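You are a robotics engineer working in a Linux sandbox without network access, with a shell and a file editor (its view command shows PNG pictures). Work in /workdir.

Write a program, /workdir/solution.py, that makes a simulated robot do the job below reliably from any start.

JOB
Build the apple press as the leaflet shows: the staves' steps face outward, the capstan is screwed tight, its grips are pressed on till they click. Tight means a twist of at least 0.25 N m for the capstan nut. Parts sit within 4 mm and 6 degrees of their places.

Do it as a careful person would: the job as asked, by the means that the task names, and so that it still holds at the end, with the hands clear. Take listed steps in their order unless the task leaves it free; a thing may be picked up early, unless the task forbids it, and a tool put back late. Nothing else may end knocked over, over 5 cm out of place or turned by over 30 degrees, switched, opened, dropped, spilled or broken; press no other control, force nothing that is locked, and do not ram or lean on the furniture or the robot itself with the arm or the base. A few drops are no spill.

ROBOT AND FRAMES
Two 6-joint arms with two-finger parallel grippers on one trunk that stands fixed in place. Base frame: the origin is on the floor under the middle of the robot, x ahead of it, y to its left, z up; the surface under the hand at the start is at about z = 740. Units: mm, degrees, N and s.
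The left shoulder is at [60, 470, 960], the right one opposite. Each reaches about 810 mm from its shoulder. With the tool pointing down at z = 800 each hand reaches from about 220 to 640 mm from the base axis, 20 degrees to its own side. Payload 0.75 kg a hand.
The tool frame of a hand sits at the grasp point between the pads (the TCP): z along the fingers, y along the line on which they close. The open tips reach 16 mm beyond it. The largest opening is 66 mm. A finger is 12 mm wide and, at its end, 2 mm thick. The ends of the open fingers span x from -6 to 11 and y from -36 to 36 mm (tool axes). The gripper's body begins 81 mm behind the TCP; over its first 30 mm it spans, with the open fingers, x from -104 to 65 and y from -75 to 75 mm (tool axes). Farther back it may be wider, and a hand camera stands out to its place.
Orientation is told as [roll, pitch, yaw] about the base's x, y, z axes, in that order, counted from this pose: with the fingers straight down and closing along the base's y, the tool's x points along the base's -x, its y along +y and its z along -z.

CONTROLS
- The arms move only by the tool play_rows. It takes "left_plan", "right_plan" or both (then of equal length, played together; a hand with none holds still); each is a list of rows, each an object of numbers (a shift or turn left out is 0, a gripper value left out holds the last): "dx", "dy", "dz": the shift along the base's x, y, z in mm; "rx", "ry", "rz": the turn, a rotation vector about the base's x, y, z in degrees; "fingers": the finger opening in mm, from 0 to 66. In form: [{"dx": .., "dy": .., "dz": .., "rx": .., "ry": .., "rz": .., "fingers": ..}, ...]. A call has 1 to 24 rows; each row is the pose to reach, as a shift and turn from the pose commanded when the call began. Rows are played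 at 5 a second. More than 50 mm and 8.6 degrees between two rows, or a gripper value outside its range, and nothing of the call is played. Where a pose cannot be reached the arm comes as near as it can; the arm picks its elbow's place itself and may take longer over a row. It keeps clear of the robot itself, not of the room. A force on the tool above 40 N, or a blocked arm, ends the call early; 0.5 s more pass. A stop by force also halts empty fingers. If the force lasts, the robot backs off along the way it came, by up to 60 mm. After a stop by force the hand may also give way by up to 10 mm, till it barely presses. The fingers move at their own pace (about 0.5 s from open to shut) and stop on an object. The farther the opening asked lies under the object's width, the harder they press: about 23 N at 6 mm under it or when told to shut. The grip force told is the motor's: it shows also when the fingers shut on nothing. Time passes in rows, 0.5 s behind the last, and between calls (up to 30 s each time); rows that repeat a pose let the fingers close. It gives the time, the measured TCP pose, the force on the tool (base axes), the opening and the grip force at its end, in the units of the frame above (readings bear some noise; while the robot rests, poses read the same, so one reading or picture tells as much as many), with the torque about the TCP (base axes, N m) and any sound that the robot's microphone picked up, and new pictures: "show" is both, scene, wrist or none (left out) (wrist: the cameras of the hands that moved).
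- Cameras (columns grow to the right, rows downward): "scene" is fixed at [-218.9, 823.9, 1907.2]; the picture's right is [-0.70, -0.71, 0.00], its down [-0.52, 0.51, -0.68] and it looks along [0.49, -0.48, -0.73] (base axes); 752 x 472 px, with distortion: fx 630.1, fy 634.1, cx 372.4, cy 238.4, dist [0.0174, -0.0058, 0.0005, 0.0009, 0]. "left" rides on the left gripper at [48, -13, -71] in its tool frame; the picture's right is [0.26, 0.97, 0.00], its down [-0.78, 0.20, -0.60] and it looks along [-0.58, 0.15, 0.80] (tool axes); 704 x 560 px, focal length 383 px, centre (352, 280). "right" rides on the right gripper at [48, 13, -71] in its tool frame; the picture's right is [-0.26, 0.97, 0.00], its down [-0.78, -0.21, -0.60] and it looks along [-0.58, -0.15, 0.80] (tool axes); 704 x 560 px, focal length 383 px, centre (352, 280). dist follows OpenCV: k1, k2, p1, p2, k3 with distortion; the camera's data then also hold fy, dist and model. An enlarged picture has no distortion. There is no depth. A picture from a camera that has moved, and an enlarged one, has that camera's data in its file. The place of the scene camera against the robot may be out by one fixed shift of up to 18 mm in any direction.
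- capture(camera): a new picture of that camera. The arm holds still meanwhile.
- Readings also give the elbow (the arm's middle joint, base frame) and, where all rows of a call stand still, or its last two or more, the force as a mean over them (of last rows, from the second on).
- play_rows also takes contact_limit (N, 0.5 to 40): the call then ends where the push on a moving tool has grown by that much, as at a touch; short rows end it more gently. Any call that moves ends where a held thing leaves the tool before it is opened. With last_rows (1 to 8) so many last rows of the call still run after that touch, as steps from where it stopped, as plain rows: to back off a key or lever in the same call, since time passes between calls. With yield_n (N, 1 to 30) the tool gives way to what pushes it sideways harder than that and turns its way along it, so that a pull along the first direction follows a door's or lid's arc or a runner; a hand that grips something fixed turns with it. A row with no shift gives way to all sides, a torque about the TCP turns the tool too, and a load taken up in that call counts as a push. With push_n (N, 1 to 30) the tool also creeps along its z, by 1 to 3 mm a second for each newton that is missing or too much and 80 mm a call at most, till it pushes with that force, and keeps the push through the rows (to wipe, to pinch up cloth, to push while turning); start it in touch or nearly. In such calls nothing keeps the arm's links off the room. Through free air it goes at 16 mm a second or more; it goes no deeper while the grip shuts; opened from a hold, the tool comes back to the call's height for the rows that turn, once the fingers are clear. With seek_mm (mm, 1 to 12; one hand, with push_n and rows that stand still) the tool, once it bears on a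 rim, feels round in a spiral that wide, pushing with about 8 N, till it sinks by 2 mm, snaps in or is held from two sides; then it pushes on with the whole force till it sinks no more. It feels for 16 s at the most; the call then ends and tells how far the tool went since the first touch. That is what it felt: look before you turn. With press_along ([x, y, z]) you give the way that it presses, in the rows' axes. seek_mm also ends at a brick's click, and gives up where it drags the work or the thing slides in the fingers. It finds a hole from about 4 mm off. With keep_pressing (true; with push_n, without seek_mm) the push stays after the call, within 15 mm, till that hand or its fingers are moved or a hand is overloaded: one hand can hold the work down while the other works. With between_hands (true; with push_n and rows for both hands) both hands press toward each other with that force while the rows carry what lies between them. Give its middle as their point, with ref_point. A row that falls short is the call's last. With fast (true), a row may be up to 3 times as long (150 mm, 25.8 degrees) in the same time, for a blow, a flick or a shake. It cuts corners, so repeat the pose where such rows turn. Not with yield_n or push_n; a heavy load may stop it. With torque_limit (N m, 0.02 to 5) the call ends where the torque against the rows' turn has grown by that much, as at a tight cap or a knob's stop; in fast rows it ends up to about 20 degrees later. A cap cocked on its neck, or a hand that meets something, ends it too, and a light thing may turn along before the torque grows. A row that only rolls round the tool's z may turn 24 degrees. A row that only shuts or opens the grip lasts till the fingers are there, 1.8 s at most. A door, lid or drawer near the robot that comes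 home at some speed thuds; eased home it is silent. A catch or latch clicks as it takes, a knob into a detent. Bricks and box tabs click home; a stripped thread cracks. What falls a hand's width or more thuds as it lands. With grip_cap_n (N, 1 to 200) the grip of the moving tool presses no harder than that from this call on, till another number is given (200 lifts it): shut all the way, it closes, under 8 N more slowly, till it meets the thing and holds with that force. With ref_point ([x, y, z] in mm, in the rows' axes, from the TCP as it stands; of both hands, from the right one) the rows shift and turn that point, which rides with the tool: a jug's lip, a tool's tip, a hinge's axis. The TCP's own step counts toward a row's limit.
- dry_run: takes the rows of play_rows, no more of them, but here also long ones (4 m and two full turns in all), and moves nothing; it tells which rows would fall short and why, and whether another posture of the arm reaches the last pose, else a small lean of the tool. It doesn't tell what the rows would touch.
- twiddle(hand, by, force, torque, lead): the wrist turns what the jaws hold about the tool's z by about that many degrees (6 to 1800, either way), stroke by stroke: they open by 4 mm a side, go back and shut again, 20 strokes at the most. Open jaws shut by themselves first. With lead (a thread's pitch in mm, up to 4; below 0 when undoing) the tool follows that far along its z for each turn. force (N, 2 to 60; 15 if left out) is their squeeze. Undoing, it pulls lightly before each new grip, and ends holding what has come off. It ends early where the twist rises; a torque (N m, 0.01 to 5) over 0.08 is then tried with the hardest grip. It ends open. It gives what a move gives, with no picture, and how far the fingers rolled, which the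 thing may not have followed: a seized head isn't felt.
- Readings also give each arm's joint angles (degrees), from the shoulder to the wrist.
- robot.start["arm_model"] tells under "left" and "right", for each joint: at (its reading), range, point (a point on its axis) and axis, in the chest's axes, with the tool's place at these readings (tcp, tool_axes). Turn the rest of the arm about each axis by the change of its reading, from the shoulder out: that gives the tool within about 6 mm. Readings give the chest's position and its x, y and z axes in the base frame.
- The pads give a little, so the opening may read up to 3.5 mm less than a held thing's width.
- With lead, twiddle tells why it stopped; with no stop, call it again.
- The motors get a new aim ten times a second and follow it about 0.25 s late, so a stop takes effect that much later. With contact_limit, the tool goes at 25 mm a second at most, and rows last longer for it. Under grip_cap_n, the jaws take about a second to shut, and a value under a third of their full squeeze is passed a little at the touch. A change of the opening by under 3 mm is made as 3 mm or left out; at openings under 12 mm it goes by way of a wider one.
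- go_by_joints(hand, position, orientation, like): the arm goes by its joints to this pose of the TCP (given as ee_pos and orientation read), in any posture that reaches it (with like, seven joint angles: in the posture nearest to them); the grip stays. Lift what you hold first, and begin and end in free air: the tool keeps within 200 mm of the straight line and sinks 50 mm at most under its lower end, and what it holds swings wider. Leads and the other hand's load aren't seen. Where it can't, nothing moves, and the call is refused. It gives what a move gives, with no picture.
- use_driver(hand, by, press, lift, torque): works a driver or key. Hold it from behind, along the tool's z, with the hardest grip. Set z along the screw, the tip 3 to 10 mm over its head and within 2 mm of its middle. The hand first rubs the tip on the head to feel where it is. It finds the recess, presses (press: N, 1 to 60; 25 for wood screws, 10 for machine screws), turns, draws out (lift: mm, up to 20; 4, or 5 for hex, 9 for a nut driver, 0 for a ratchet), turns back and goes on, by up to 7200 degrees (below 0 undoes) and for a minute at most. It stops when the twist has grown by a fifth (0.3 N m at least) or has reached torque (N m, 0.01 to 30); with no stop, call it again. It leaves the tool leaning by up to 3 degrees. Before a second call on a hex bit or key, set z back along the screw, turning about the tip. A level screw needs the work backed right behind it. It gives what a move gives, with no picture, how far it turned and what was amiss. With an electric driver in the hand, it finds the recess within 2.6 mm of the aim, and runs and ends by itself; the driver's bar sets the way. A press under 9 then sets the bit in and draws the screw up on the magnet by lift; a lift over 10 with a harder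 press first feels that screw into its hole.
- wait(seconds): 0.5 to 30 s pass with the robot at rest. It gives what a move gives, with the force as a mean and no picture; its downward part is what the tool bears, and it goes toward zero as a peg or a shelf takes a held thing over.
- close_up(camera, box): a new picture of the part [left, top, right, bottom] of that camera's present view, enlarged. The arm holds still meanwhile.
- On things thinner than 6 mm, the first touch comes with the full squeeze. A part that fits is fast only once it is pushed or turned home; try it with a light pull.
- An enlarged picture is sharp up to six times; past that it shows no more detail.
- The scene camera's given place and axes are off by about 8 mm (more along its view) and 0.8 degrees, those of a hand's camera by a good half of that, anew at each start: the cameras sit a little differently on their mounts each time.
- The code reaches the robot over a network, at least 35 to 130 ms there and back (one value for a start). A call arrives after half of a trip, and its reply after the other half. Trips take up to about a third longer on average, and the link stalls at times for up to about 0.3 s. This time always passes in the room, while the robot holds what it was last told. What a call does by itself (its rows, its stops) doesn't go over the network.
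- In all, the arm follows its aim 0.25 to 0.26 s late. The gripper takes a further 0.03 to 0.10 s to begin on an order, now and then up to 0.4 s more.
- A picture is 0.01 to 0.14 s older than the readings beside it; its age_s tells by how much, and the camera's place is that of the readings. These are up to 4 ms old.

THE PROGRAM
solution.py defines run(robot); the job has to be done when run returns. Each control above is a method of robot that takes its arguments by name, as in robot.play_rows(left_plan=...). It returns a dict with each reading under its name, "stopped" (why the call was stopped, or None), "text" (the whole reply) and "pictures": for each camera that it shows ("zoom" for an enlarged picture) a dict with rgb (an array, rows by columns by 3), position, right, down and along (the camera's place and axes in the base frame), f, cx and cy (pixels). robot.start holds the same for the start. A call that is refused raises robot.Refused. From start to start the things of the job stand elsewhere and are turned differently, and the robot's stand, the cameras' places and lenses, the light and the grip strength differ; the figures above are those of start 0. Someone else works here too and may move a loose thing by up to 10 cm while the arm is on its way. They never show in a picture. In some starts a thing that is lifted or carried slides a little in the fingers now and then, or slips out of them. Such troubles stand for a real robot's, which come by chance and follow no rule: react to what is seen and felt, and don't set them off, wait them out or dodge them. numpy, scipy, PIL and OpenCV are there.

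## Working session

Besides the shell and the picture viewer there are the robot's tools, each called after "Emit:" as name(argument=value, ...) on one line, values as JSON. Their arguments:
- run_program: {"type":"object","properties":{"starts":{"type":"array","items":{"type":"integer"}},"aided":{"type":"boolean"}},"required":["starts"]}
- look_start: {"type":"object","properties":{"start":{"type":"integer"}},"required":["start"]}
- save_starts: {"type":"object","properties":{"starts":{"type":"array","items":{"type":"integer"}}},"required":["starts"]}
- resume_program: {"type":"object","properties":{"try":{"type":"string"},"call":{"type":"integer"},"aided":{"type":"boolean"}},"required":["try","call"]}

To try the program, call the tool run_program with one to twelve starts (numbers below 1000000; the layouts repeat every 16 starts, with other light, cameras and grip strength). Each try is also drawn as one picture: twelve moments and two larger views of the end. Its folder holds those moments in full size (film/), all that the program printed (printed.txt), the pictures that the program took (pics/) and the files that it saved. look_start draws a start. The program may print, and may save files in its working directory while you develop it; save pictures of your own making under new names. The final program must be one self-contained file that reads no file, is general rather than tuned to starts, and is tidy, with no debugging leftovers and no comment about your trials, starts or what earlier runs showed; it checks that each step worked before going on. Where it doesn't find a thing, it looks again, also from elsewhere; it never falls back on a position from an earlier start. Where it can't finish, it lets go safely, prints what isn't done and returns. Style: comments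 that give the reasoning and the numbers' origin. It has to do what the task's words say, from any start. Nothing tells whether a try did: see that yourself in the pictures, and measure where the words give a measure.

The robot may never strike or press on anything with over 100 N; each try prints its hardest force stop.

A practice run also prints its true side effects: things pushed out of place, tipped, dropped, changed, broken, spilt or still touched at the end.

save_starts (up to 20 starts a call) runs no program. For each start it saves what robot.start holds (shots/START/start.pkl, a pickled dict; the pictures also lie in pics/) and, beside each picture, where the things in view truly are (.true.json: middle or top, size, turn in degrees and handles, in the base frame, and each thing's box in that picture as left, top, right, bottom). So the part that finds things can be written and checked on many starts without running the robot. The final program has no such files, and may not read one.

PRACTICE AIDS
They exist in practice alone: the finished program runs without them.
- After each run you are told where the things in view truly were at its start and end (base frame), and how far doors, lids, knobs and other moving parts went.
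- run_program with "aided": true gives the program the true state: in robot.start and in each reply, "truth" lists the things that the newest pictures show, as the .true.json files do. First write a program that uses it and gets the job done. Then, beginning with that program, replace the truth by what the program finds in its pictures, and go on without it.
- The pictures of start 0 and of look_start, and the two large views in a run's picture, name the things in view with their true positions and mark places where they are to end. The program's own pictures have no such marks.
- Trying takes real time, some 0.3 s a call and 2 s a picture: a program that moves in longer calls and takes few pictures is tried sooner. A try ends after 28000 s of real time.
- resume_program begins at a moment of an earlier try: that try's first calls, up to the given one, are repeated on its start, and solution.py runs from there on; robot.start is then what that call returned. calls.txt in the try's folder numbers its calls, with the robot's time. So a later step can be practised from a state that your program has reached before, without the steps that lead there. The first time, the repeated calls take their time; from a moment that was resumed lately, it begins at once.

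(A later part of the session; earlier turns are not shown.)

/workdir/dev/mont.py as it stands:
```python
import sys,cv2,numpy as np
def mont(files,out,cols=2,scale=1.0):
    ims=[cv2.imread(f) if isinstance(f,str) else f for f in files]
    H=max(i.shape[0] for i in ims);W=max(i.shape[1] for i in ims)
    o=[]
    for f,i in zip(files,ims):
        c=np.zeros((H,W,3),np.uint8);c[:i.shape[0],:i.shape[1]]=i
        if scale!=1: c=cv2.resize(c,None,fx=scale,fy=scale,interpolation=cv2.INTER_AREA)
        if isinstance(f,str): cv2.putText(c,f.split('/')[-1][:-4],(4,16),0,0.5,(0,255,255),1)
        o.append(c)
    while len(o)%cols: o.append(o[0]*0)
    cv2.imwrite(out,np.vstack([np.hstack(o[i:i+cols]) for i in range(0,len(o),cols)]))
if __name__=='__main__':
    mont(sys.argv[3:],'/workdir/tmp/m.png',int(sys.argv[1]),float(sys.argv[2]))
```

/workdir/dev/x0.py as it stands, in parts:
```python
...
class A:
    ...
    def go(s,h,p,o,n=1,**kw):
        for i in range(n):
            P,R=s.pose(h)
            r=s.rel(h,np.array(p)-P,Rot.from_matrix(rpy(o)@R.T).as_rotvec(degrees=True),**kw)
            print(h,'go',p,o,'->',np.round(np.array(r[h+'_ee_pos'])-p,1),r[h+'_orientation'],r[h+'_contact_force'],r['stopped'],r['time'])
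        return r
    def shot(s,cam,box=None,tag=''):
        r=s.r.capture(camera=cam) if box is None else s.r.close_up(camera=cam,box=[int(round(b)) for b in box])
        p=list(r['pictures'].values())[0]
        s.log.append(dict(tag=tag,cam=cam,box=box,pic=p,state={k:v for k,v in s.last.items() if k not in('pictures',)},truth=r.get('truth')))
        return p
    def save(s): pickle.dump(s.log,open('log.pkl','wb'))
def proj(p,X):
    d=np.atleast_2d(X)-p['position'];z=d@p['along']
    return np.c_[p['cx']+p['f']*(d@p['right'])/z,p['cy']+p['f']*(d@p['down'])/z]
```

View /workdir/tmp/m.png

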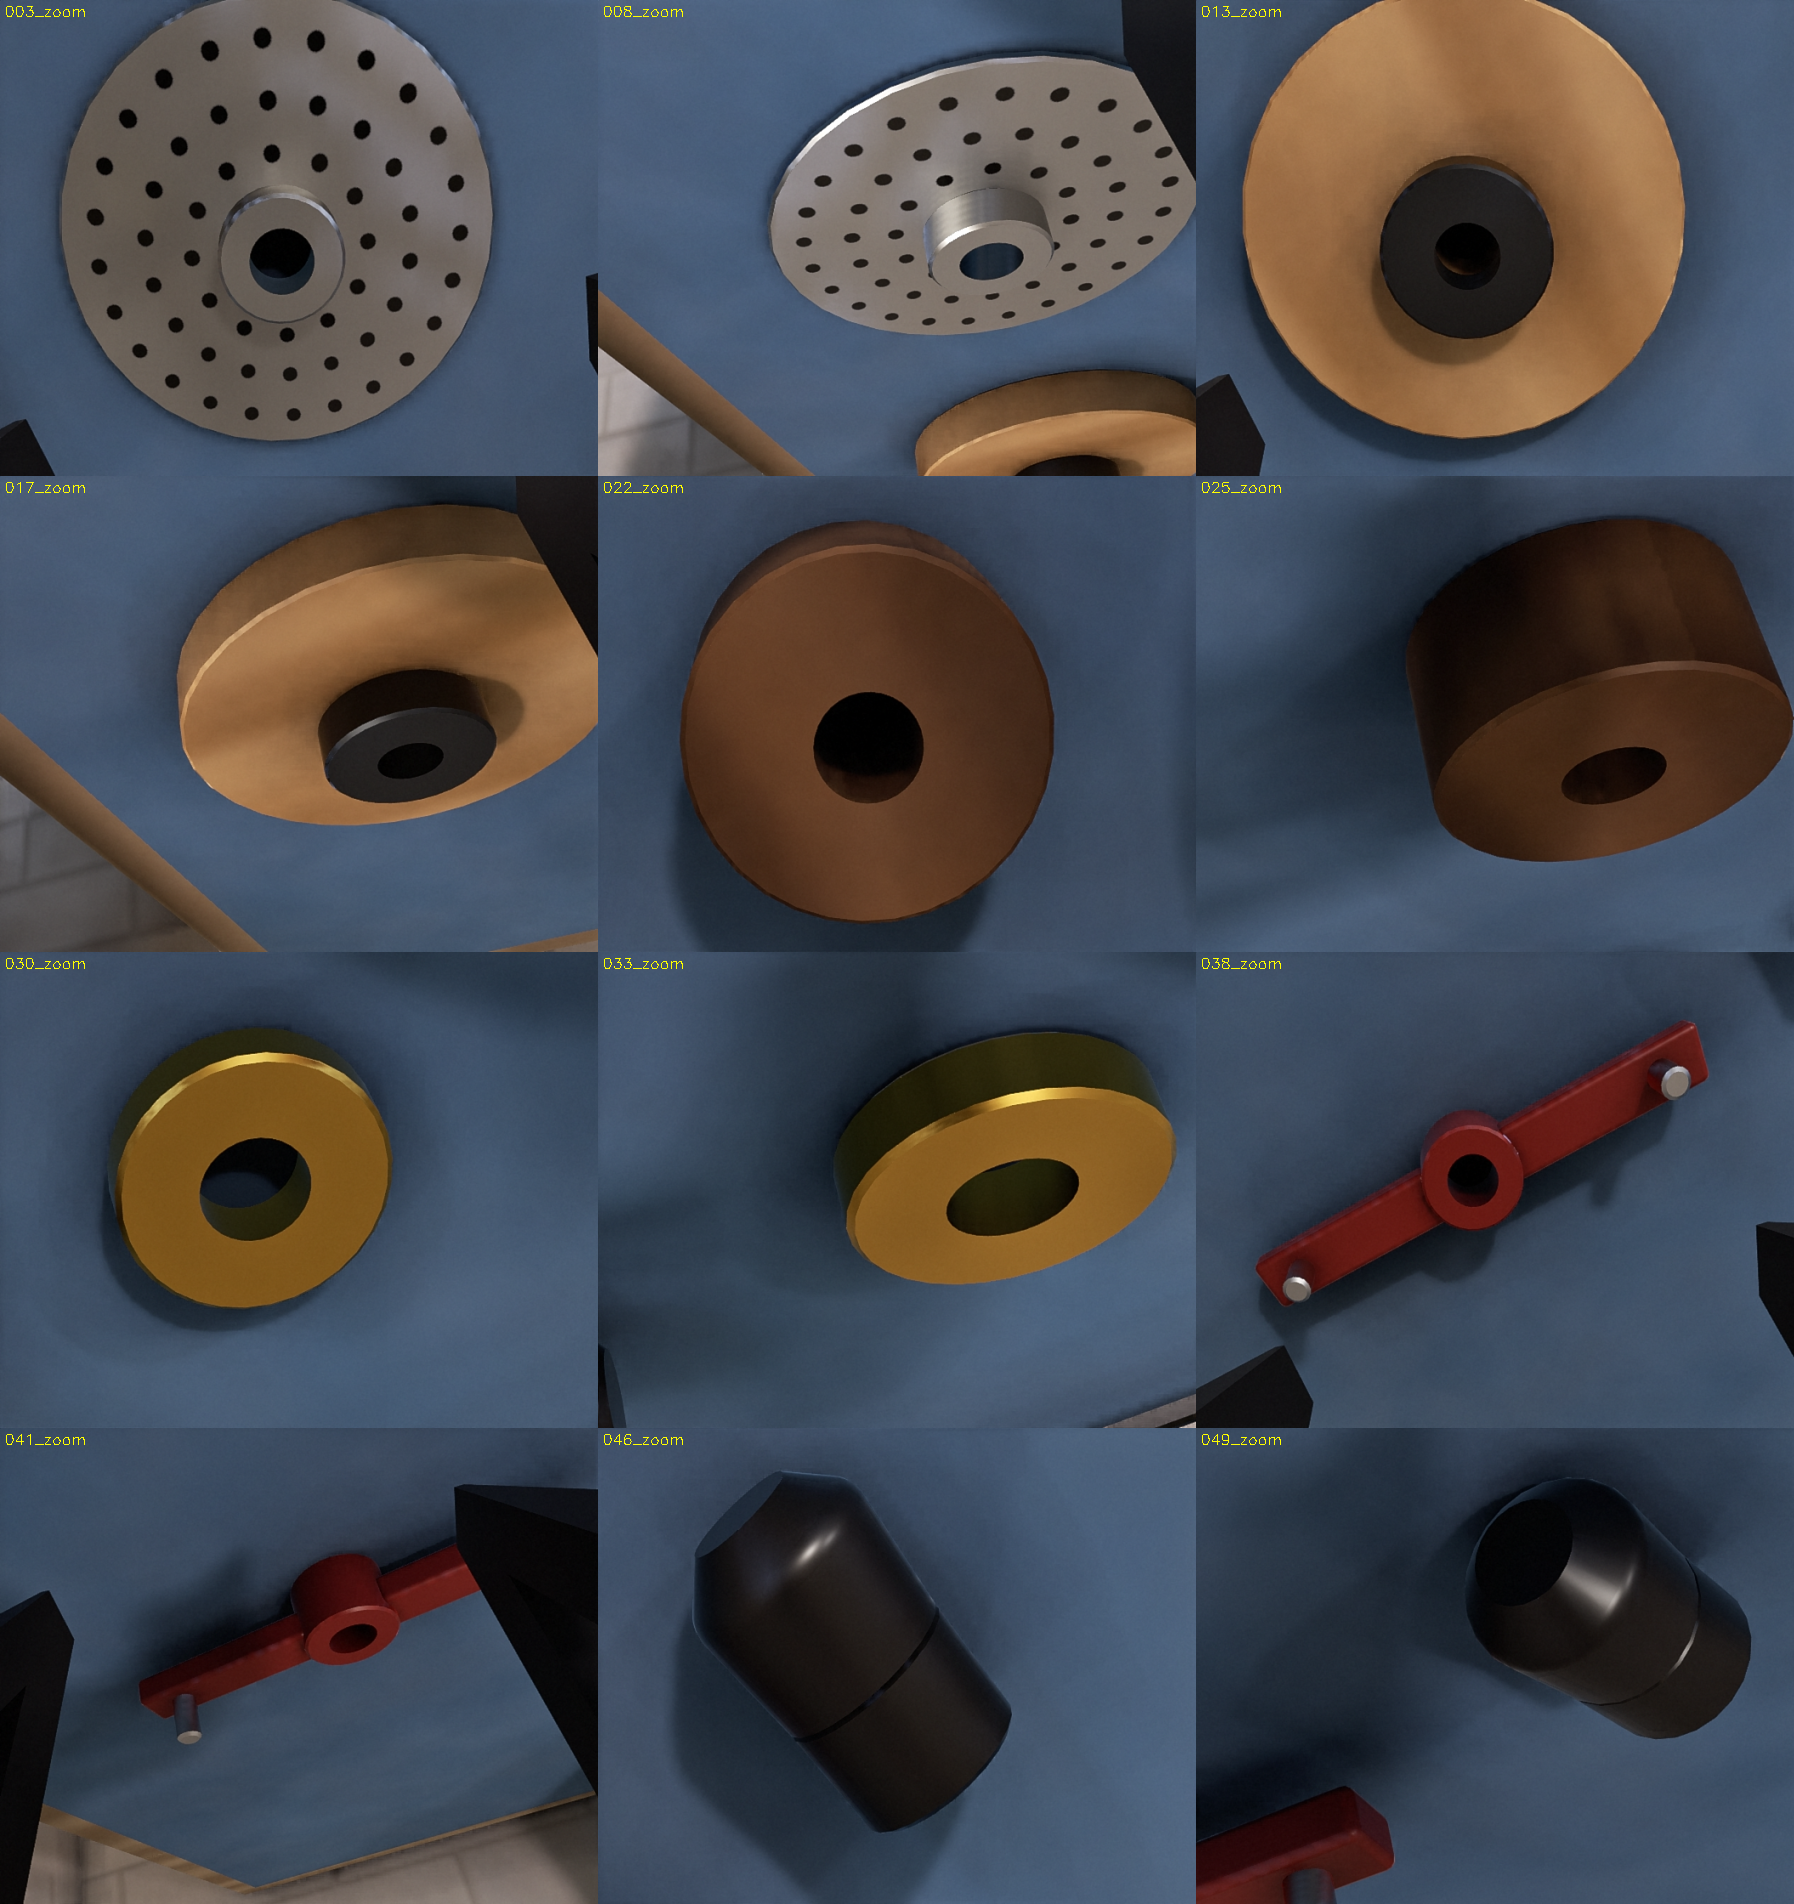

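```bash
cd /workdir; python3 dev/mont.py 3 0.85 $(ls runs/005_start1/pics/*zoom.png | tail -7) $(ls runs/005_start1/pics/*left.png | tail -4 | sed -n '1p;3p')
```

```text
(no output)
```

View /workdir/tmp/m.png

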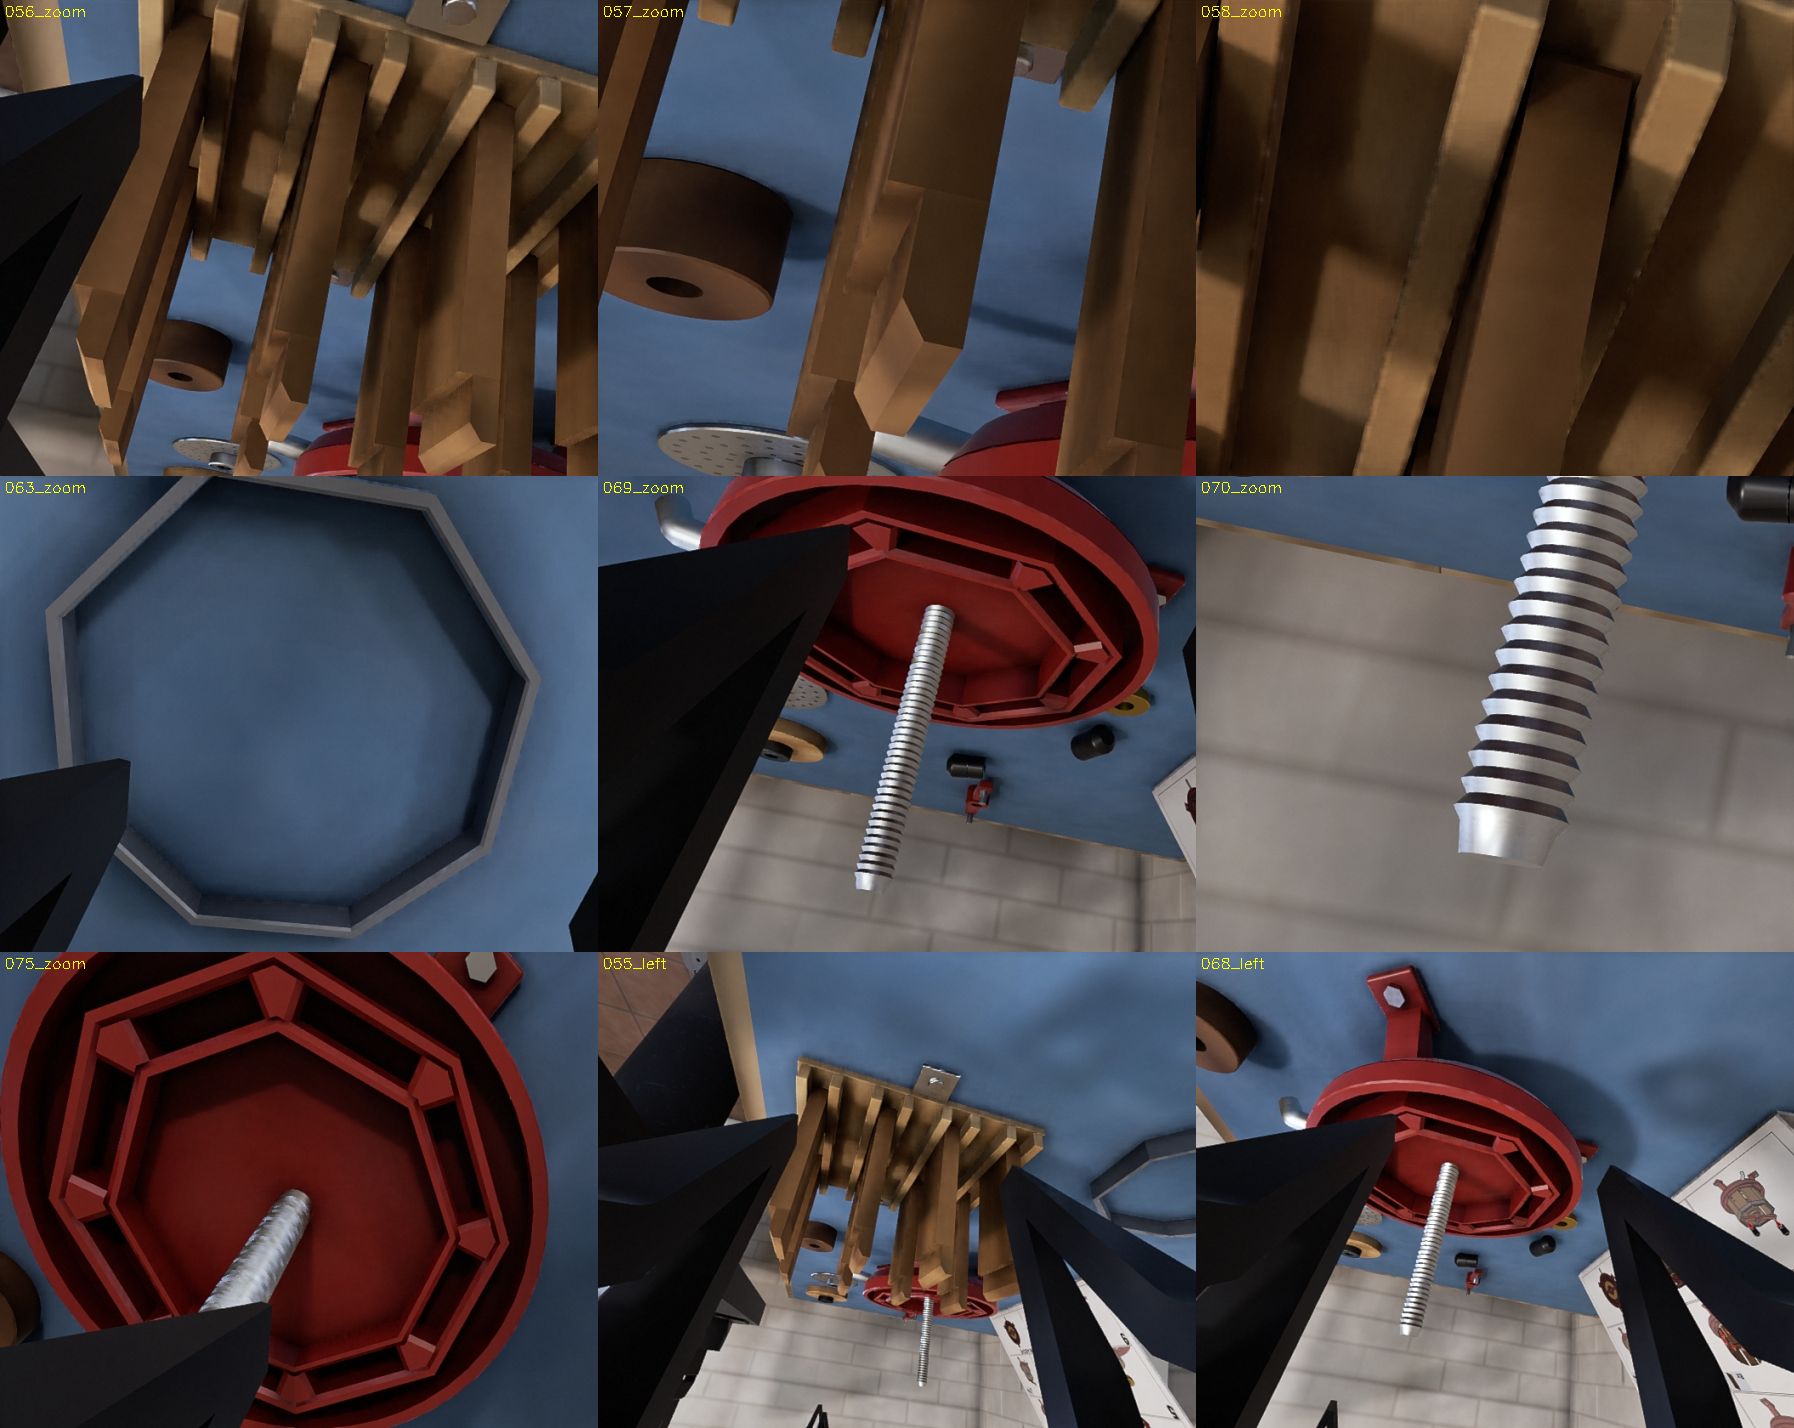

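```bash
cd /workdir; cat dev/x0.py > solution.py; cat >> solution.py <<'E'
def zoomat(a,h,X,mm,tag,cap=True):
    p=a.shot(h,tag=tag+'_full') if cap else a.p
    a.p=p
    H,W=p['rgb'].shape[:2]
    u,v=proj(p,np.array(X,float))[0]; d=np.linalg.norm(np.array(X)-p['position'])
    w=max(W/12,mm/d*p['f']/2);hh=w*H/W
    u=np.clip(u,w,W-w);v=np.clip(v,hh,H-hh)
    a.shot(h,[u-w,v-hh,u+w,v+hh],tag=tag)
def run(robot):
    a=A(robot)
    # left camera looks at the right gripper
    a.go('left',[380,200,1050],[0,-50,-90],n=2)
    for yaw,f in [(0,66),(-45,66),(-90,66),(-90,0),(90,0),(45,0),(0,0)]:
        a.go('right',[380,-130,1020],[0,0,yaw],n=2,fingers=f,hold=2)
        zoomat(a,'left',(380,-130,1110),380,f'grip{yaw}_{f}')
    a.save()
E
```

```text
(no output)
```

Emit:
run_program(starts=[1])

```text
start 1: the program crashed; ended at 18 s after 19 calls; force stops 0; side effects: none; picture: runs/006_start1/film.png
truly, at the start (base frame, mm): strainer plate middle [353.0, -217.0, 747.0], turned -139.0 degrees; pressing board middle [347.0, -362.0, 754.0], turned -173.0 degrees; spacer block middle [305.0, 79.0, 753.0], turned -66.0 degrees; spacer block middle [489.0, -124.0, 753.0], turned 9.0 degrees; thrust collar middle [634.0, -80.0, 744.0], turned -45.0 degrees; stave middle [296.0, 340.0, 798.0], turned -90.0 degrees; stave middle [296.0, 260.0, 798.0], turned -90.0 degrees; stave middle [342.0, 340.0, 798.0], turned -90.0 degrees; stave middle [342.0, 260.0, 798.0], turned -90.0 degrees; stave middle [388.0, 340.0, 798.0], turned -90.0 degrees; stave middle [388.0, 260.0, 798.0], turned -90.0 degrees; stave middle [434.0, 340.0, 798.0], turned -90.0 degrees; stave middle [434.0, 260.0, 798.0], turned -90.0 degrees; basket hoop middle [591.0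, 371.0, 748.0], turned 53.0 degrees; capstan nut middle [590.0, -417.0, 757.0], turned -87.0 degrees; capstan grip middle [553.0, -298.0, 753.0], turned 17.0 degrees
truly, at the end (base frame, mm): strainer plate middle [353.0, -217.0, 747.0], turned -139.0 degrees; pressing board middle [347.0, -362.0, 754.0], turned -173.0 degrees; spacer block middle [305.0, 79.0, 753.0], turned -66.0 degrees; spacer block middle [489.0, -124.0, 753.0], turned 9.0 degrees; thrust collar middle [634.0, -80.0, 744.0], turned -45.0 degrees; stave middle [296.0, 340.0, 798.0], turned -90.0 degrees; stave middle [296.0, 260.0, 798.0], turned -90.0 degrees; stave middle [342.0, 340.0, 798.0], turned -90.0 degrees; stave middle [342.0, 260.0, 798.0], turned -90.0 degrees; stave middle [388.0, 340.0, 798.0], turned -90.0 degrees; stave middle [388.0, 260.0, 798.0], turned -90.0 degrees; stave middle [434.0, 340.0, 798.0], turned -90.0 degrees; stave middle [434.0, 260.0, 798.0], turned -90.0 degrees; basket hoop middle [591.0, 371.0, 748.0], turned 53.0 degrees; capstan nut middle [590.0, -417.0, 757.0], turned -87.0 degrees; capstan grip middle [553.0, -298.0, 753.0], turned 17.0 degrees
left go [380, 200, 1050] [0, -50, -90] -> [-1.4  2.1  3.3] [-0.6, -50.2, -89.7] [-4.2, 0.3, 0.9] None 3.2
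left go [380, 200, 1050] [0, -50, -90] -> [-1.   1.4 -0.8] [-1.7, -50.2, -89.2] [-6.5, 2.9, -0.6] None 4.1
right go [380, -130, 1020] [0, 0, 0] -> [-3.5 -3.   0.3] [0.4, 0.3, 0.0] [-9.9, -11.3, -4.4] None 5.7
right go [380, -130, 1020] [0, 0, 0] -> [ 1.1  0.7 -0.3] [0.4, -0.1, 0.0] [-11.0, -10.4, -7.3] None 6.9
right go [380, -130, 1020] [0, 0, -45] -> [2.1 0.6 0.8] [-0.5, -0.9, -44.8] [-0.7, -1.2, 1.8] None 9.4
right go [380, -130, 1020] [0, 0, -45] -> [-0.1  1.8 -5. ] [-0.6, -0.4, -45.0] [6.7, 6.4, 3.8] None 10.6
right go [380, -130, 1020] [0, 0, -90] -> [ 0.9  0.1 -4.8] [-0.1, -1.0, -90.0] [-2.1, -1.7, -4.4] None 13.1
right go [380, -130, 1020] [0, 0, -90] -> [ 0.3  1.3 -3.9] [-0.2, -0.5, -90.0] [8.2, 10.1, 1.4] None 14.4
right go [380, -130, 1020] [0, 0, -90] -> [ 0.6  0.2 -0.2] [-0.1, 0.1, -90.1] [11.1, 12.2, 1.7] None 15.9
right go [380, -130, 1020] [0, 0, -90] -> [ 0.5  0.  -0.1] [-0.1, 0.2, -90.1] [9.8, 11.0, 2.8] None 17.1
Traceback (most recent call last):
  File "solution.py", line 48, in run
    a.go('right',[380,-130,1020],[0,0,yaw],n=2,fingers=f,hold=2)
    ~~~~^^^^^^^^^^^^^^^^^^^^^^^^^^^^^^^^^^^^^^^^^^^^^^^^^^^^^^^^
  File "solution.py", line 23, in go
    r=s.rel(h,np.array(p)-P,Rot.from_matrix(rpy(o)@R.T).as_rotvec(degrees=True),**kw)
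  File "solution.py", line 19, in rel
    return s.upd(s.r.play_rows(**{h+'_plan':rows},**kw))
                 ~~~~~~~~~~~~~^^^^^^^^^^^^^^^^^^^^^^^^^
Refused: the rows must be a list of 1 to 24 entries
```

```bash
cd /workdir; sed -i 's/(-90,0),(90,0),(45,0),(0,0)/(-90,0),(0,0),(90,0),(90,66),(170,30)/' solution.py
```

```text
(no output)
```

Emit:
run_program(starts=[1], aided=true)

```text
start 1: the program ran to its end; ended at 35 s after 34 calls; force stops 0; side effects: none; picture: runs/007_start1/film.png
truly, at the start (base frame, mm): strainer plate middle [353.0, -217.0, 747.0], turned -139.0 degrees; pressing board middle [347.0, -362.0, 754.0], turned -173.0 degrees; spacer block middle [305.0, 79.0, 753.0], turned -66.0 degrees; spacer block middle [489.0, -124.0, 753.0], turned 9.0 degrees; thrust collar middle [634.0, -80.0, 744.0], turned -45.0 degrees; stave middle [296.0, 340.0, 798.0], turned -90.0 degrees; stave middle [296.0, 260.0, 798.0], turned -90.0 degrees; stave middle [342.0, 340.0, 798.0], turned -90.0 degrees; stave middle [342.0, 260.0, 798.0], turned -90.0 degrees; stave middle [388.0, 340.0, 798.0], turned -90.0 degrees; stave middle [388.0, 260.0, 798.0], turned -90.0 degrees; stave middle [434.0, 340.0, 798.0], turned -90.0 degrees; stave middle [434.0, 260.0, 798.0], turned -90.0 degrees; basket hoop middle [591.0, 371.0, 748.0], turned 53.0 degrees; capstan nut middle [590.0, -417.0, 757.0], turned -87.0 degrees; capstan grip middle [553.0, -298.0, 753.0], turned 17.0 degrees
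truly, at the end (base frame, mm): strainer plate middle [353.0, -217.0, 747.0], turned -139.0 degrees; pressing board middle [347.0, -362.0, 754.0], turned -173.0 degrees; spacer block middle [305.0, 79.0, 753.0], turned -66.0 degrees; spacer block middle [489.0, -124.0, 753.0], turned 9.0 degrees; thrust collar middle [634.0, -80.0, 744.0], turned -45.0 degrees; stave middle [296.0, 340.0, 798.0], turned -90.0 degrees; stave middle [296.0, 260.0, 798.0], turned -90.0 degrees; stave middle [342.0, 340.0, 798.0], turned -90.0 degrees; stave middle [342.0, 260.0, 798.0], turned -90.0 degrees; stave middle [388.0, 340.0, 798.0], turned -90.0 degrees; stave middle [388.0, 260.0, 798.0], turned -90.0 degrees; stave middle [434.0, 340.0, 798.0], turned -90.0 degrees; stave middle [434.0, 260.0, 798.0], turned -90.0 degrees; basket hoop middle [591.0, 371.0, 748.0], turned 53.0 degrees; capstan nut middle [590.0, -417.0, 757.0], turned -87.0 degrees; capstan grip middle [553.0, -298.0, 753.0], turned 17.0 degrees
left go [380, 200, 1050] [0, -50, -90] -> [-2.1  2.5  2.8] [-0.9, -50.0, -89.6] [-5.5, 0.9, -0.2] None 3.2
left go [380, 200, 1050] [0, -50, -90] -> [-0.7  1.  -0.3] [-0.8, -50.0, -89.8] [-6.4, 2.9, -0.4] None 4.0
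right go [380, -130, 1020] [0, 0, 0] -> [-3.5 -3.6  0.2] [0.4, 0.3, 0.0] [-10.2, -9.0, -5.3] None 5.7
right go [380, -130, 1020] [0, 0, 0] -> [ 1.7  1.1 -0.3] [0.4, -0.1, 0.0] [-10.5, -11.1, -6.0] None 6.9
right go [380, -130, 1020] [0, 0, -45] -> [1.1 0.9 0.9] [-0.5, -0.8, -44.9] [-0.9, -1.2, 2.1] None 9.4
right go [380, -130, 1020] [0, 0, -45] -> [-0.1  1.6 -5. ] [-0.6, -0.2, -45.0] [6.3, 7.9, 4.8] None 10.6
right go [380, -130, 1020] [0, 0, -90] -> [ 0.7 -0.2 -4.5] [-0.1, -1.0, -89.9] [-1.2, -1.6, -4.0] None 13.2
right go [380, -130, 1020] [0, 0, -90] -> [ 0.   0.7 -3.9] [-0.4, -0.7, -90.3] [4.2, 4.4, -0.6] None 14.4
right go [380, -130, 1020] [0, 0, -90] -> [ 1.2  1.  -0.7] [0.2, 0.0, -89.9] [10.6, 11.4, 1.4] None 15.9
right go [380, -130, 1020] [0, 0, -90] -> [ 0.2  0.1 -0.1] [0.3, 0.0, -89.9] [11.1, 12.8, 3.6] None 17.1
right go [380, -130, 1020] [0, 0, 0] -> [-2.3 -2.8 14.5] [0.8, 2.4, -0.5] [-4.8, -4.2, -1.0] None 20.8
right go [380, -130, 1020] [0, 0, 0] -> [ 1.8 -0.8  0.5] [0.2, 0.1, 0.2] [3.7, 2.8, 4.2] None 22.1
right go [380, -130, 1020] [0, 0, 90] -> [-0.6 -0.7  0.1] [0.6, 0.1, 89.7] [-2.8, -3.9, -0.1] None 25.8
right go [380, -130, 1020] [0, 0, 90] -> [-0.5 -0.4  0.1] [0.6, 0.0, 89.9] [-8.4, -7.9, -2.9] None 27.0
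right go [380, -130, 1020] [0, 0, 90] -> [1.3 2.  0. ] [-0.3, -0.3, 90.3] [4.4, 3.5, 4.9] None 28.5
right go [380, -130, 1020] [0, 0, 90] -> [ 0.2  0.6 -1.8] [0.0, 0.1, 90.3] [1.5, 0.4, 0.5] None 29.8
right go [380, -130, 1020] [0, 0, 170] -> [-2.  -0.9 -0.9] [0.5, -0.9, 169.9] [-8.7, -9.9, -5.9] None 33.0
right go [380, -130, 1020] [0, 0, 170] -> [-0.2  0.7 -0.9] [-0.1, -0.4, 169.9] [-3.2, -2.8, 0.1] None 34.3
```

```bash
cd /workdir; python3 - <<'E'
import glob,cv2,numpy as np,sys
sys.path.insert(0,'dev');from mont import mont
fs=sorted(glob.glob('runs/007_start1/pics/*zoom.png'))
ims=[(255*(cv2.imread(f)[::-1,::-1]/255.)**0.55).astype(np.uint8) for f in fs]
mont([ims[i] for i in (0,2,3,4,5,7)],'tmp/m.png',3,0.85)
E
```

```text
(no output)
```

View /workdir/tmp/m.png

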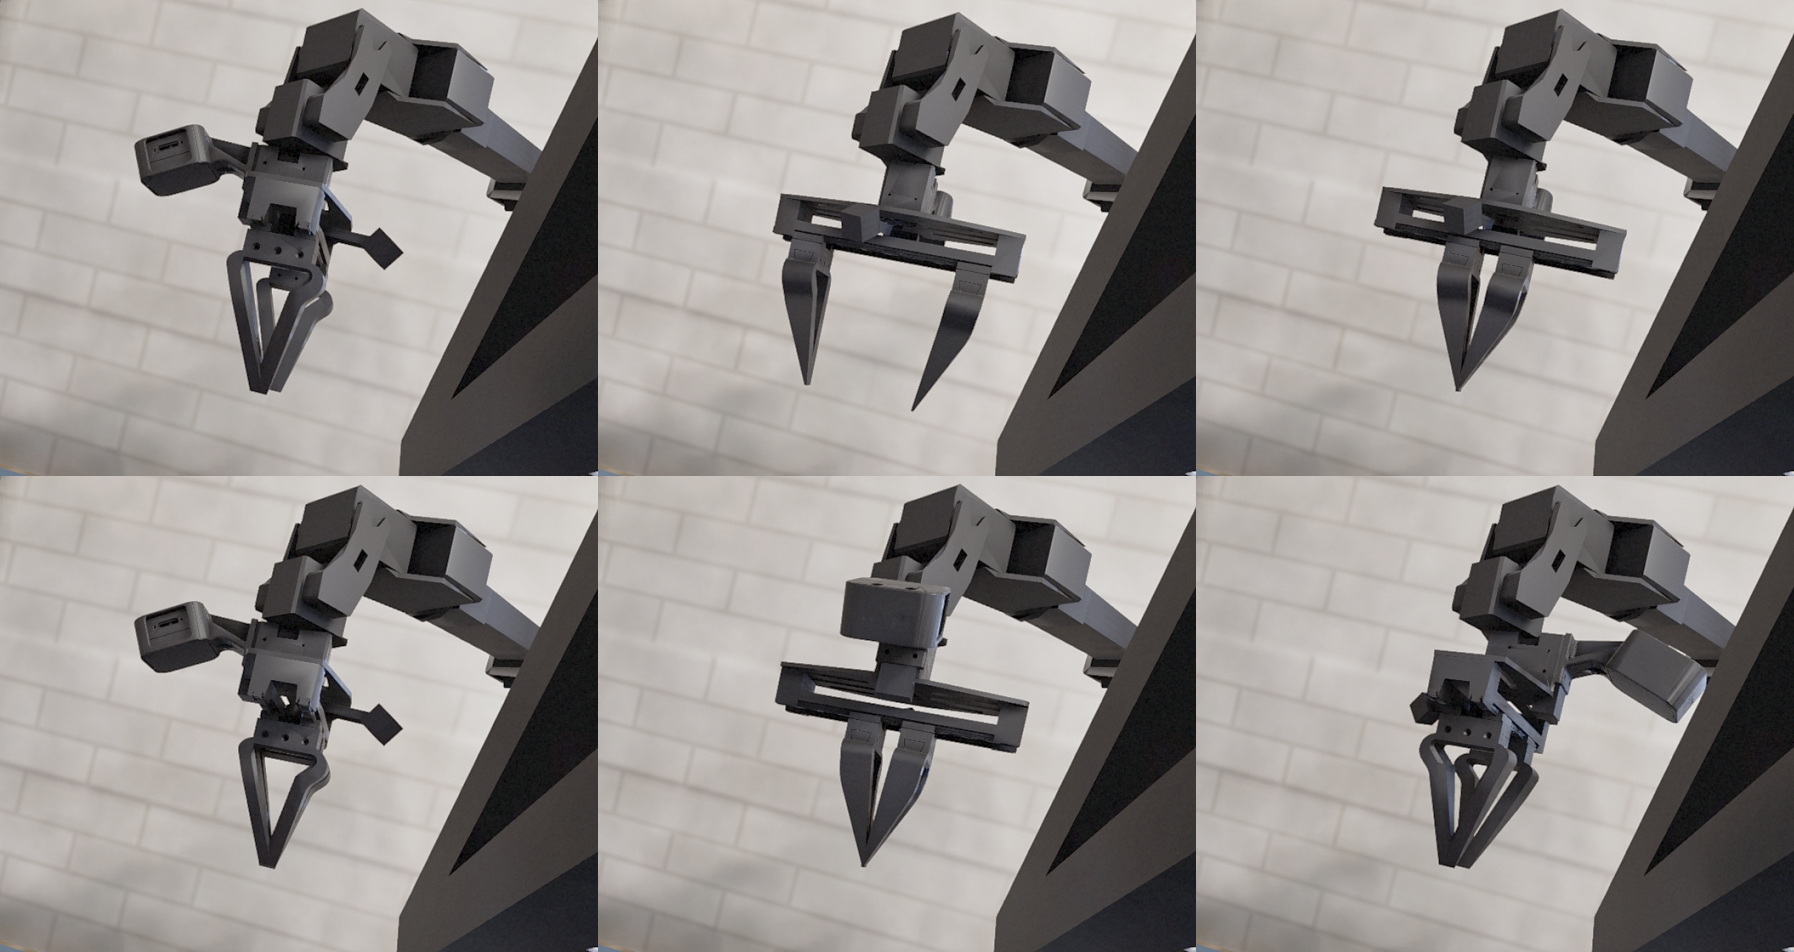

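```bash
cd /workdir
python3 - <<'E'
import json,numpy as np
def ray(f,u,v):
    j=json.load(open(f));d=np.array(j['along'])+np.array(j['right'])*(u-j['cx'])/j['f']+np.array(j['down'])*(v-j['cy'])/j['f']
    return np.array(j['position']),d/np.linalg.norm(d)
def tri(rs):
    A=sum(np.eye(3)-np.outer(d,d) for o,d in rs);b=sum((np.eye(3)-np.outer(d,d))@o for o,d in rs)
    X=np.linalg.solve(A,b);return X,[np.linalg.norm(np.cross(X-o,d)).round(1) for o,d in rs]
print(tri([ray('runs/003_start1/pics/006_zoom.json',357,232),ray('runs/004_start1/pics/050_left.json',265,158),ray('runs/005_start1/pics/069_zoom.json',(938-598)/.85,(612-476)/.85)]))
print(tri([ray('runs/003_start1/pics/006_zoom.json',348,68),ray('runs/005_start1/pics/069_zoom.json',(866-598)/.85,(889-476)/.85)]))
E
```

```text
(array([488.44655788,  39.22373453, 795.4740444 ]), [np.float64(8.2), np.float64(5.9), np.float64(2.7)])
(array([487.03264366,  32.77123705, 917.7215855 ]), [np.float64(5.7), np.float64(5.7)])
```

```bash
cd /workdir; cat > dev/k0.py <<'E'
import numpy as np, pickle
from scipy.spatial.transform import Rotation as Rot
D=np.pi/180
R0=np.diag([-1.,1,-1])
SH={'left':np.array([60.,470,960]),'right':np.array([60.,-470,960])}
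L1=np.hypot(300,60);A1=np.arctan2(60,300);L2=300.;L3=199.8
LO=np.array([-175,-104,2,-175,-105,-175.])*D;HI=np.array([175,70,178,175,126,175.])*D
def rx(a): c,s=np.cos(a),np.sin(a);return np.array([[1,0,0],[0,c,-s],[0,s,c]])
def ry(a): c,s=np.cos(a),np.sin(a);return np.array([[c,0,s],[0,1,0],[-s,0,c]])
def rz(a): c,s=np.cos(a),np.sin(a);return np.array([[c,-s,0],[s,c,0],[0,0,1]])
def tf(R=np.eye(3),p=(0,0,0)):
    T=np.eye(4);T[:3,:3]=R;T[:3,3]=p;return T
inv=np.linalg.inv
def rpy(o): return Rot.from_euler('xyz',o,degrees=True).as_matrix()@R0
def torpy(R): return Rot.from_matrix(R@R0).as_euler('xyz',degrees=True)
def rv(R): return Rot.from_matrix(R).as_rotvec()
def fk(h,q,full=False):
    Z=rz(q[0]);E=SH[h]+Z@ry(q[1]+A1)[:,2]*L1;F=Z@ry(q[1]+q[2]);W=E+F[:,2]*L2
    G=F@rz(q[3]);R=G@ry(q[4])@rz(q[5]);T=tf(R,W+R[:,2]*L3)
    if full: return T,np.array([SH[h],SH[h],E,W,W,W]),np.array([[0,0,1],Z[:,1],Z[:,1],F[:,2],G[:,1],R[:,2]])
    return T
def jac(h,q):
    T,P,A=fk(h,q,True);return np.vstack([np.cross(A,T[:3,3]-P).T,A.T])
def ik(h,T):
    w=T[:3,3]-T[:3,2]*L3-SH[h];r=np.hypot(w[0],w[1]);d=np.hypot(r,w[2])
    c=(d*d-L1*L1-L2*L2)/(2*L1*L2)
    if abs(c)>1: return None
    b=np.arccos(c);u=np.arctan2(r,w[2])-np.arctan2(L2*np.sin(b),L1+L2*np.cos(b))
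    az=np.arctan2(w[1],w[0]);M=(rz(az)@ry(u+b)).T@T[:3,:3]
    return np.array([az,u-A1,b+A1,np.arctan2(M[1,2],M[0,2]),np.arccos(np.clip(M[2,2],-1,1)),np.arctan2(M[2,1],-M[2,0])])
def ok(q,m=4*D): return q is not None and (q>LO+m).all() and (q<HI-m).all() and q[2]>28*D and q[4]>15*D
def tool(p,az,tilt,spin=0): return tf(rz(az*D)@ry(-tilt*D)@R0@rz(spin*D),p)
def camT(p): return tf(np.c_[p['right'],p['down'],p['along']],p['position'])
def proj(p,X):
    d=np.atleast_2d(X)-p['position'];z=d@p['along']
    return np.c_[p['cx']+p['f']*(d@p['right'])/z,p['cy']+p['f']*(d@p['down'])/z]
class A:
    def __init__(s,robot):
        s.r=robot; s.last={k:v for k,v in robot.start.items() if k!='pictures'}; s.log=[]; s.mlog=[]; s.cmd={}
        for h in SH:
            r=s.upd(robot.go_by_joints(hand=h,position=s.last[h+'_ee_pos'],orientation=[0,0,0]))
            s.cmd[h]=tf(R0,robot.start[h+'_ee_pos'])
    def upd(s,r):
        s.last.update({k:v for k,v in r.items() if k!='pictures'}); return r
    def T(s,h): return tf(rpy(s.last[h+'_orientation']),s.last[h+'_ee_pos'])
    def play(s,h,Ts,fingers=None,**kw):
        for k in range(0,len(Ts),24):
            C=s.cmd[h];rows=[]
            for T in Ts[k:k+24]:
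                row=dict(zip(['dx','dy','dz','rx','ry','rz'],map(float,np.r_[T[:3,3]-C[:3,3],rv(T[:3,:3]@C[:3,:3].T)/D])))
                if fingers is not None: row['fingers']=fingers
                rows.append(row)
            r=s.upd(s.r.play_rows(**{h+'_plan':rows},**kw)); s.cmd[h]=T
            s.mlog.append(dict(h=h,path=Ts[k:k+24],T=s.T(h),state=dict(s.last)))
            if r['stopped']: print('stopped',r['stopped']);break
        return r
    def jmove(s,h,q,hold=0,**kw):
        q0=ik(h,s.cmd[h]);n=1
        while True:
            Ts=[fk(h,q0+(q-q0)*i/n) for i in range(n+1)]
            if all(np.linalg.norm(a[:3,3]-b[:3,3])<45 and np.linalg.norm(rv(a[:3,:3]@b[:3,:3].T))<8*D for a,b in zip(Ts,Ts[1:])):break
            n+=1
        return s.play(h,Ts[1:]+Ts[-1:]*hold,**kw)
    def shot(s,cam,box=None,tag=''):
        r=s.r.capture(camera=cam) if box is None else s.r.close_up(camera=cam,box=[int(round(b)) for b in box])
        p=list(r['pictures'].values())[0]
        s.log.append(dict(tag=tag,cam=cam,box=box,pic=p,state=dict(s.last),truth=r.get('truth'),cmd=dict(s.cmd)))
        return p
    def save(s): pickle.dump((s.log,s.mlog),open('log.pkl','wb'))
E
cat dev/k0.py > solution.py; cat >> solution.py <<'E'
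def run(robot):
    a=A(robot)
    print(a.last['text'])
    print(robot.dry_run(left_plan=[dict(dx=10)])['text'])
    print(robot.dry_run(left_plan=[dict(dx=500)])['text'])
    B=np.array([486,42,805.]);rng=np.random.default_rng(0)
    for h in ('left','right'):
        home=ik(h,a.cmd[h]);sg=1 if h=='left' else -1
        n=0
        while n<26:
            az=np.arctan2(*(B-SH[h])[1::-1])/D+rng.uniform(-45,45);tilt=rng.uniform(0,50);spin=rng.uniform(-70,70)
            T=tool((0,0,0),az,tilt,spin)
            d=T[:3,:3]@np.array([-.3,.1*sg,.95]);dist=rng.uniform(190,330)
            T[:3,3]=B-d*dist-T[:3,:3]@np.array([48,-13*sg,-71])
            q=ik(h,T)
            if not ok(q) or T[2,3]<900 or (T[2,3]<970 and np.hypot(*(T[:2,3]-B[:2]))<110): continue
            q0=ik(h,a.cmd[h])
            Ts=[fk(h,q0+(q-q0)*i/20) for i in range(21)]
            if any(t[2,3]<895 or (t[2,3]<965 and np.hypot(*(t[:2,3]-B[:2]))<100) for t in Ts): continue
            a.jmove(h,q,fingers=0)
            a.shot(h,tag='base');n+=1
            if n%5==0:
                u,v=proj(a.log[-1]['pic'],B)[0];w=110*383/dist;u=np.clip(u,w,704-w);v=np.clip(v,w*.8,560-w*.8)
                a.shot(h,[u-w,v-w*.8,u+w,v+w*.8],tag='basez')
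        q=ik(h,a.cmd[h]);q[1]-=.4;a.jmove(h,q)
        a.jmove(h,ik(h,tool((300,470*sg,1050),0,0)))
    a.shot('scene')
    u,v=proj(a.log[-1]['pic'],B+[0,0,30])[0]
    a.shot('scene',[u-100,v-63,u+100,v+63],tag='basez')
    a.save()
E
```

```text
(no output)
```

Emit:
run_program(starts=[1], aided=true)

```text
start 1: the program ran to its end; ended at 152 s after 124 calls; force stops 0; side effects: none; picture: runs/008_start1/film.png
truly, at the start (base frame, mm): strainer plate middle [353.0, -217.0, 747.0], turned -139.0 degrees; pressing board middle [347.0, -362.0, 754.0], turned -173.0 degrees; spacer block middle [305.0, 79.0, 753.0], turned -66.0 degrees; spacer block middle [489.0, -124.0, 753.0], turned 9.0 degrees; thrust collar middle [634.0, -80.0, 744.0], turned -45.0 degrees; stave middle [296.0, 340.0, 798.0], turned -90.0 degrees; stave middle [296.0, 260.0, 798.0], turned -90.0 degrees; stave middle [342.0, 340.0, 798.0], turned -90.0 degrees; stave middle [342.0, 260.0, 798.0], turned -90.0 degrees; stave middle [388.0, 340.0, 798.0], turned -90.0 degrees; stave middle [388.0, 260.0, 798.0], turned -90.0 degrees; stave middle [434.0, 340.0, 798.0], turned -90.0 degrees; stave middle [434.0, 260.0, 798.0], turned -90.0 degrees; basket hoop middle [591.0, 371.0, 748.0], turned 53.0 degrees; capstan nut middle [590.0, -417.0, 757.0], turned -87.0 degrees; capstan grip middle [553.0, -298.0, 753.0], turned 17.0 degrees
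truly, at the end (base frame, mm): strainer plate middle [353.0, -217.0, 747.0], turned -139.0 degrees; pressing board middle [347.0, -362.0, 754.0], turned -173.0 degrees; spacer block middle [305.0, 79.0, 753.0], turned -66.0 degrees; spacer block middle [489.0, -124.0, 753.0], turned 9.0 degrees; thrust collar middle [634.0, -80.0, 744.0], turned -45.0 degrees; stave middle [296.0, 340.0, 798.0], turned -90.0 degrees; stave middle [296.0, 260.0, 798.0], turned -90.0 degrees; stave middle [342.0, 340.0, 798.0], turned -90.0 degrees; stave middle [342.0, 260.0, 798.0], turned -90.0 degrees; stave middle [388.0, 340.0, 798.0], turned -90.0 degrees; stave middle [388.0, 260.0, 798.0], turned -90.0 degrees; stave middle [434.0, 340.0, 798.0], turned -90.0 degrees; stave middle [434.0, 260.0, 798.0], turned -90.0 degrees; basket hoop middle [591.0, 371.0, 748.0], turned 53.0 degrees; capstan nut middle [590.0, -417.0, 757.0], turned -87.0 degrees; capstan grip middle [553.0, -298.0, 753.0], turned 17.0 degrees
time: 1.7
left_ee_pos: [351.0, 228.7, 1081.8]
left_orientation: [0.4, 0.5, 0.0]
left_contact_force: [2.5, -2.3, 5.6]
left_ft_torque: [0.16, 0.23, -0.03]
left_finger_gap: 66.0
left_grasp_force: 0.0
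left_joint angles: [39.7, 4.3, 0.0, 80.6, 0.0, 95.8, 39.6]
left_elbow: [123.0, 417.9, 1255.0]
right_ee_pos: [265.9, -116.2, 1063.4]
right_orientation: [-0.6, 0.2, 0.1]
right_contact_force: [1.2, 2.4, 4.4]
right_ft_torque: [-0.21, 0.14, 0.0]
right_finger_gap: 66.0
right_grasp_force: 0.0
right_joint angles: [59.9, 10.3, 0.0, 76.1, -0.1, 94.2, 59.7]
right_elbow: [115.9, -372.9, 1245.0]
chest position: [-0.0, 0.1, 960.0]
chest axes: [[1.0, 0.0, 0.0], [0.0, 1.0, 0.0], [0.0, 0.0, 1.0]]
every row is in reach
left hand would fall short: row 1 (row 1: the arm is stretched; short by 339.0 mm and 0.0 degrees; no clear posture reaches the last pose from here)
```

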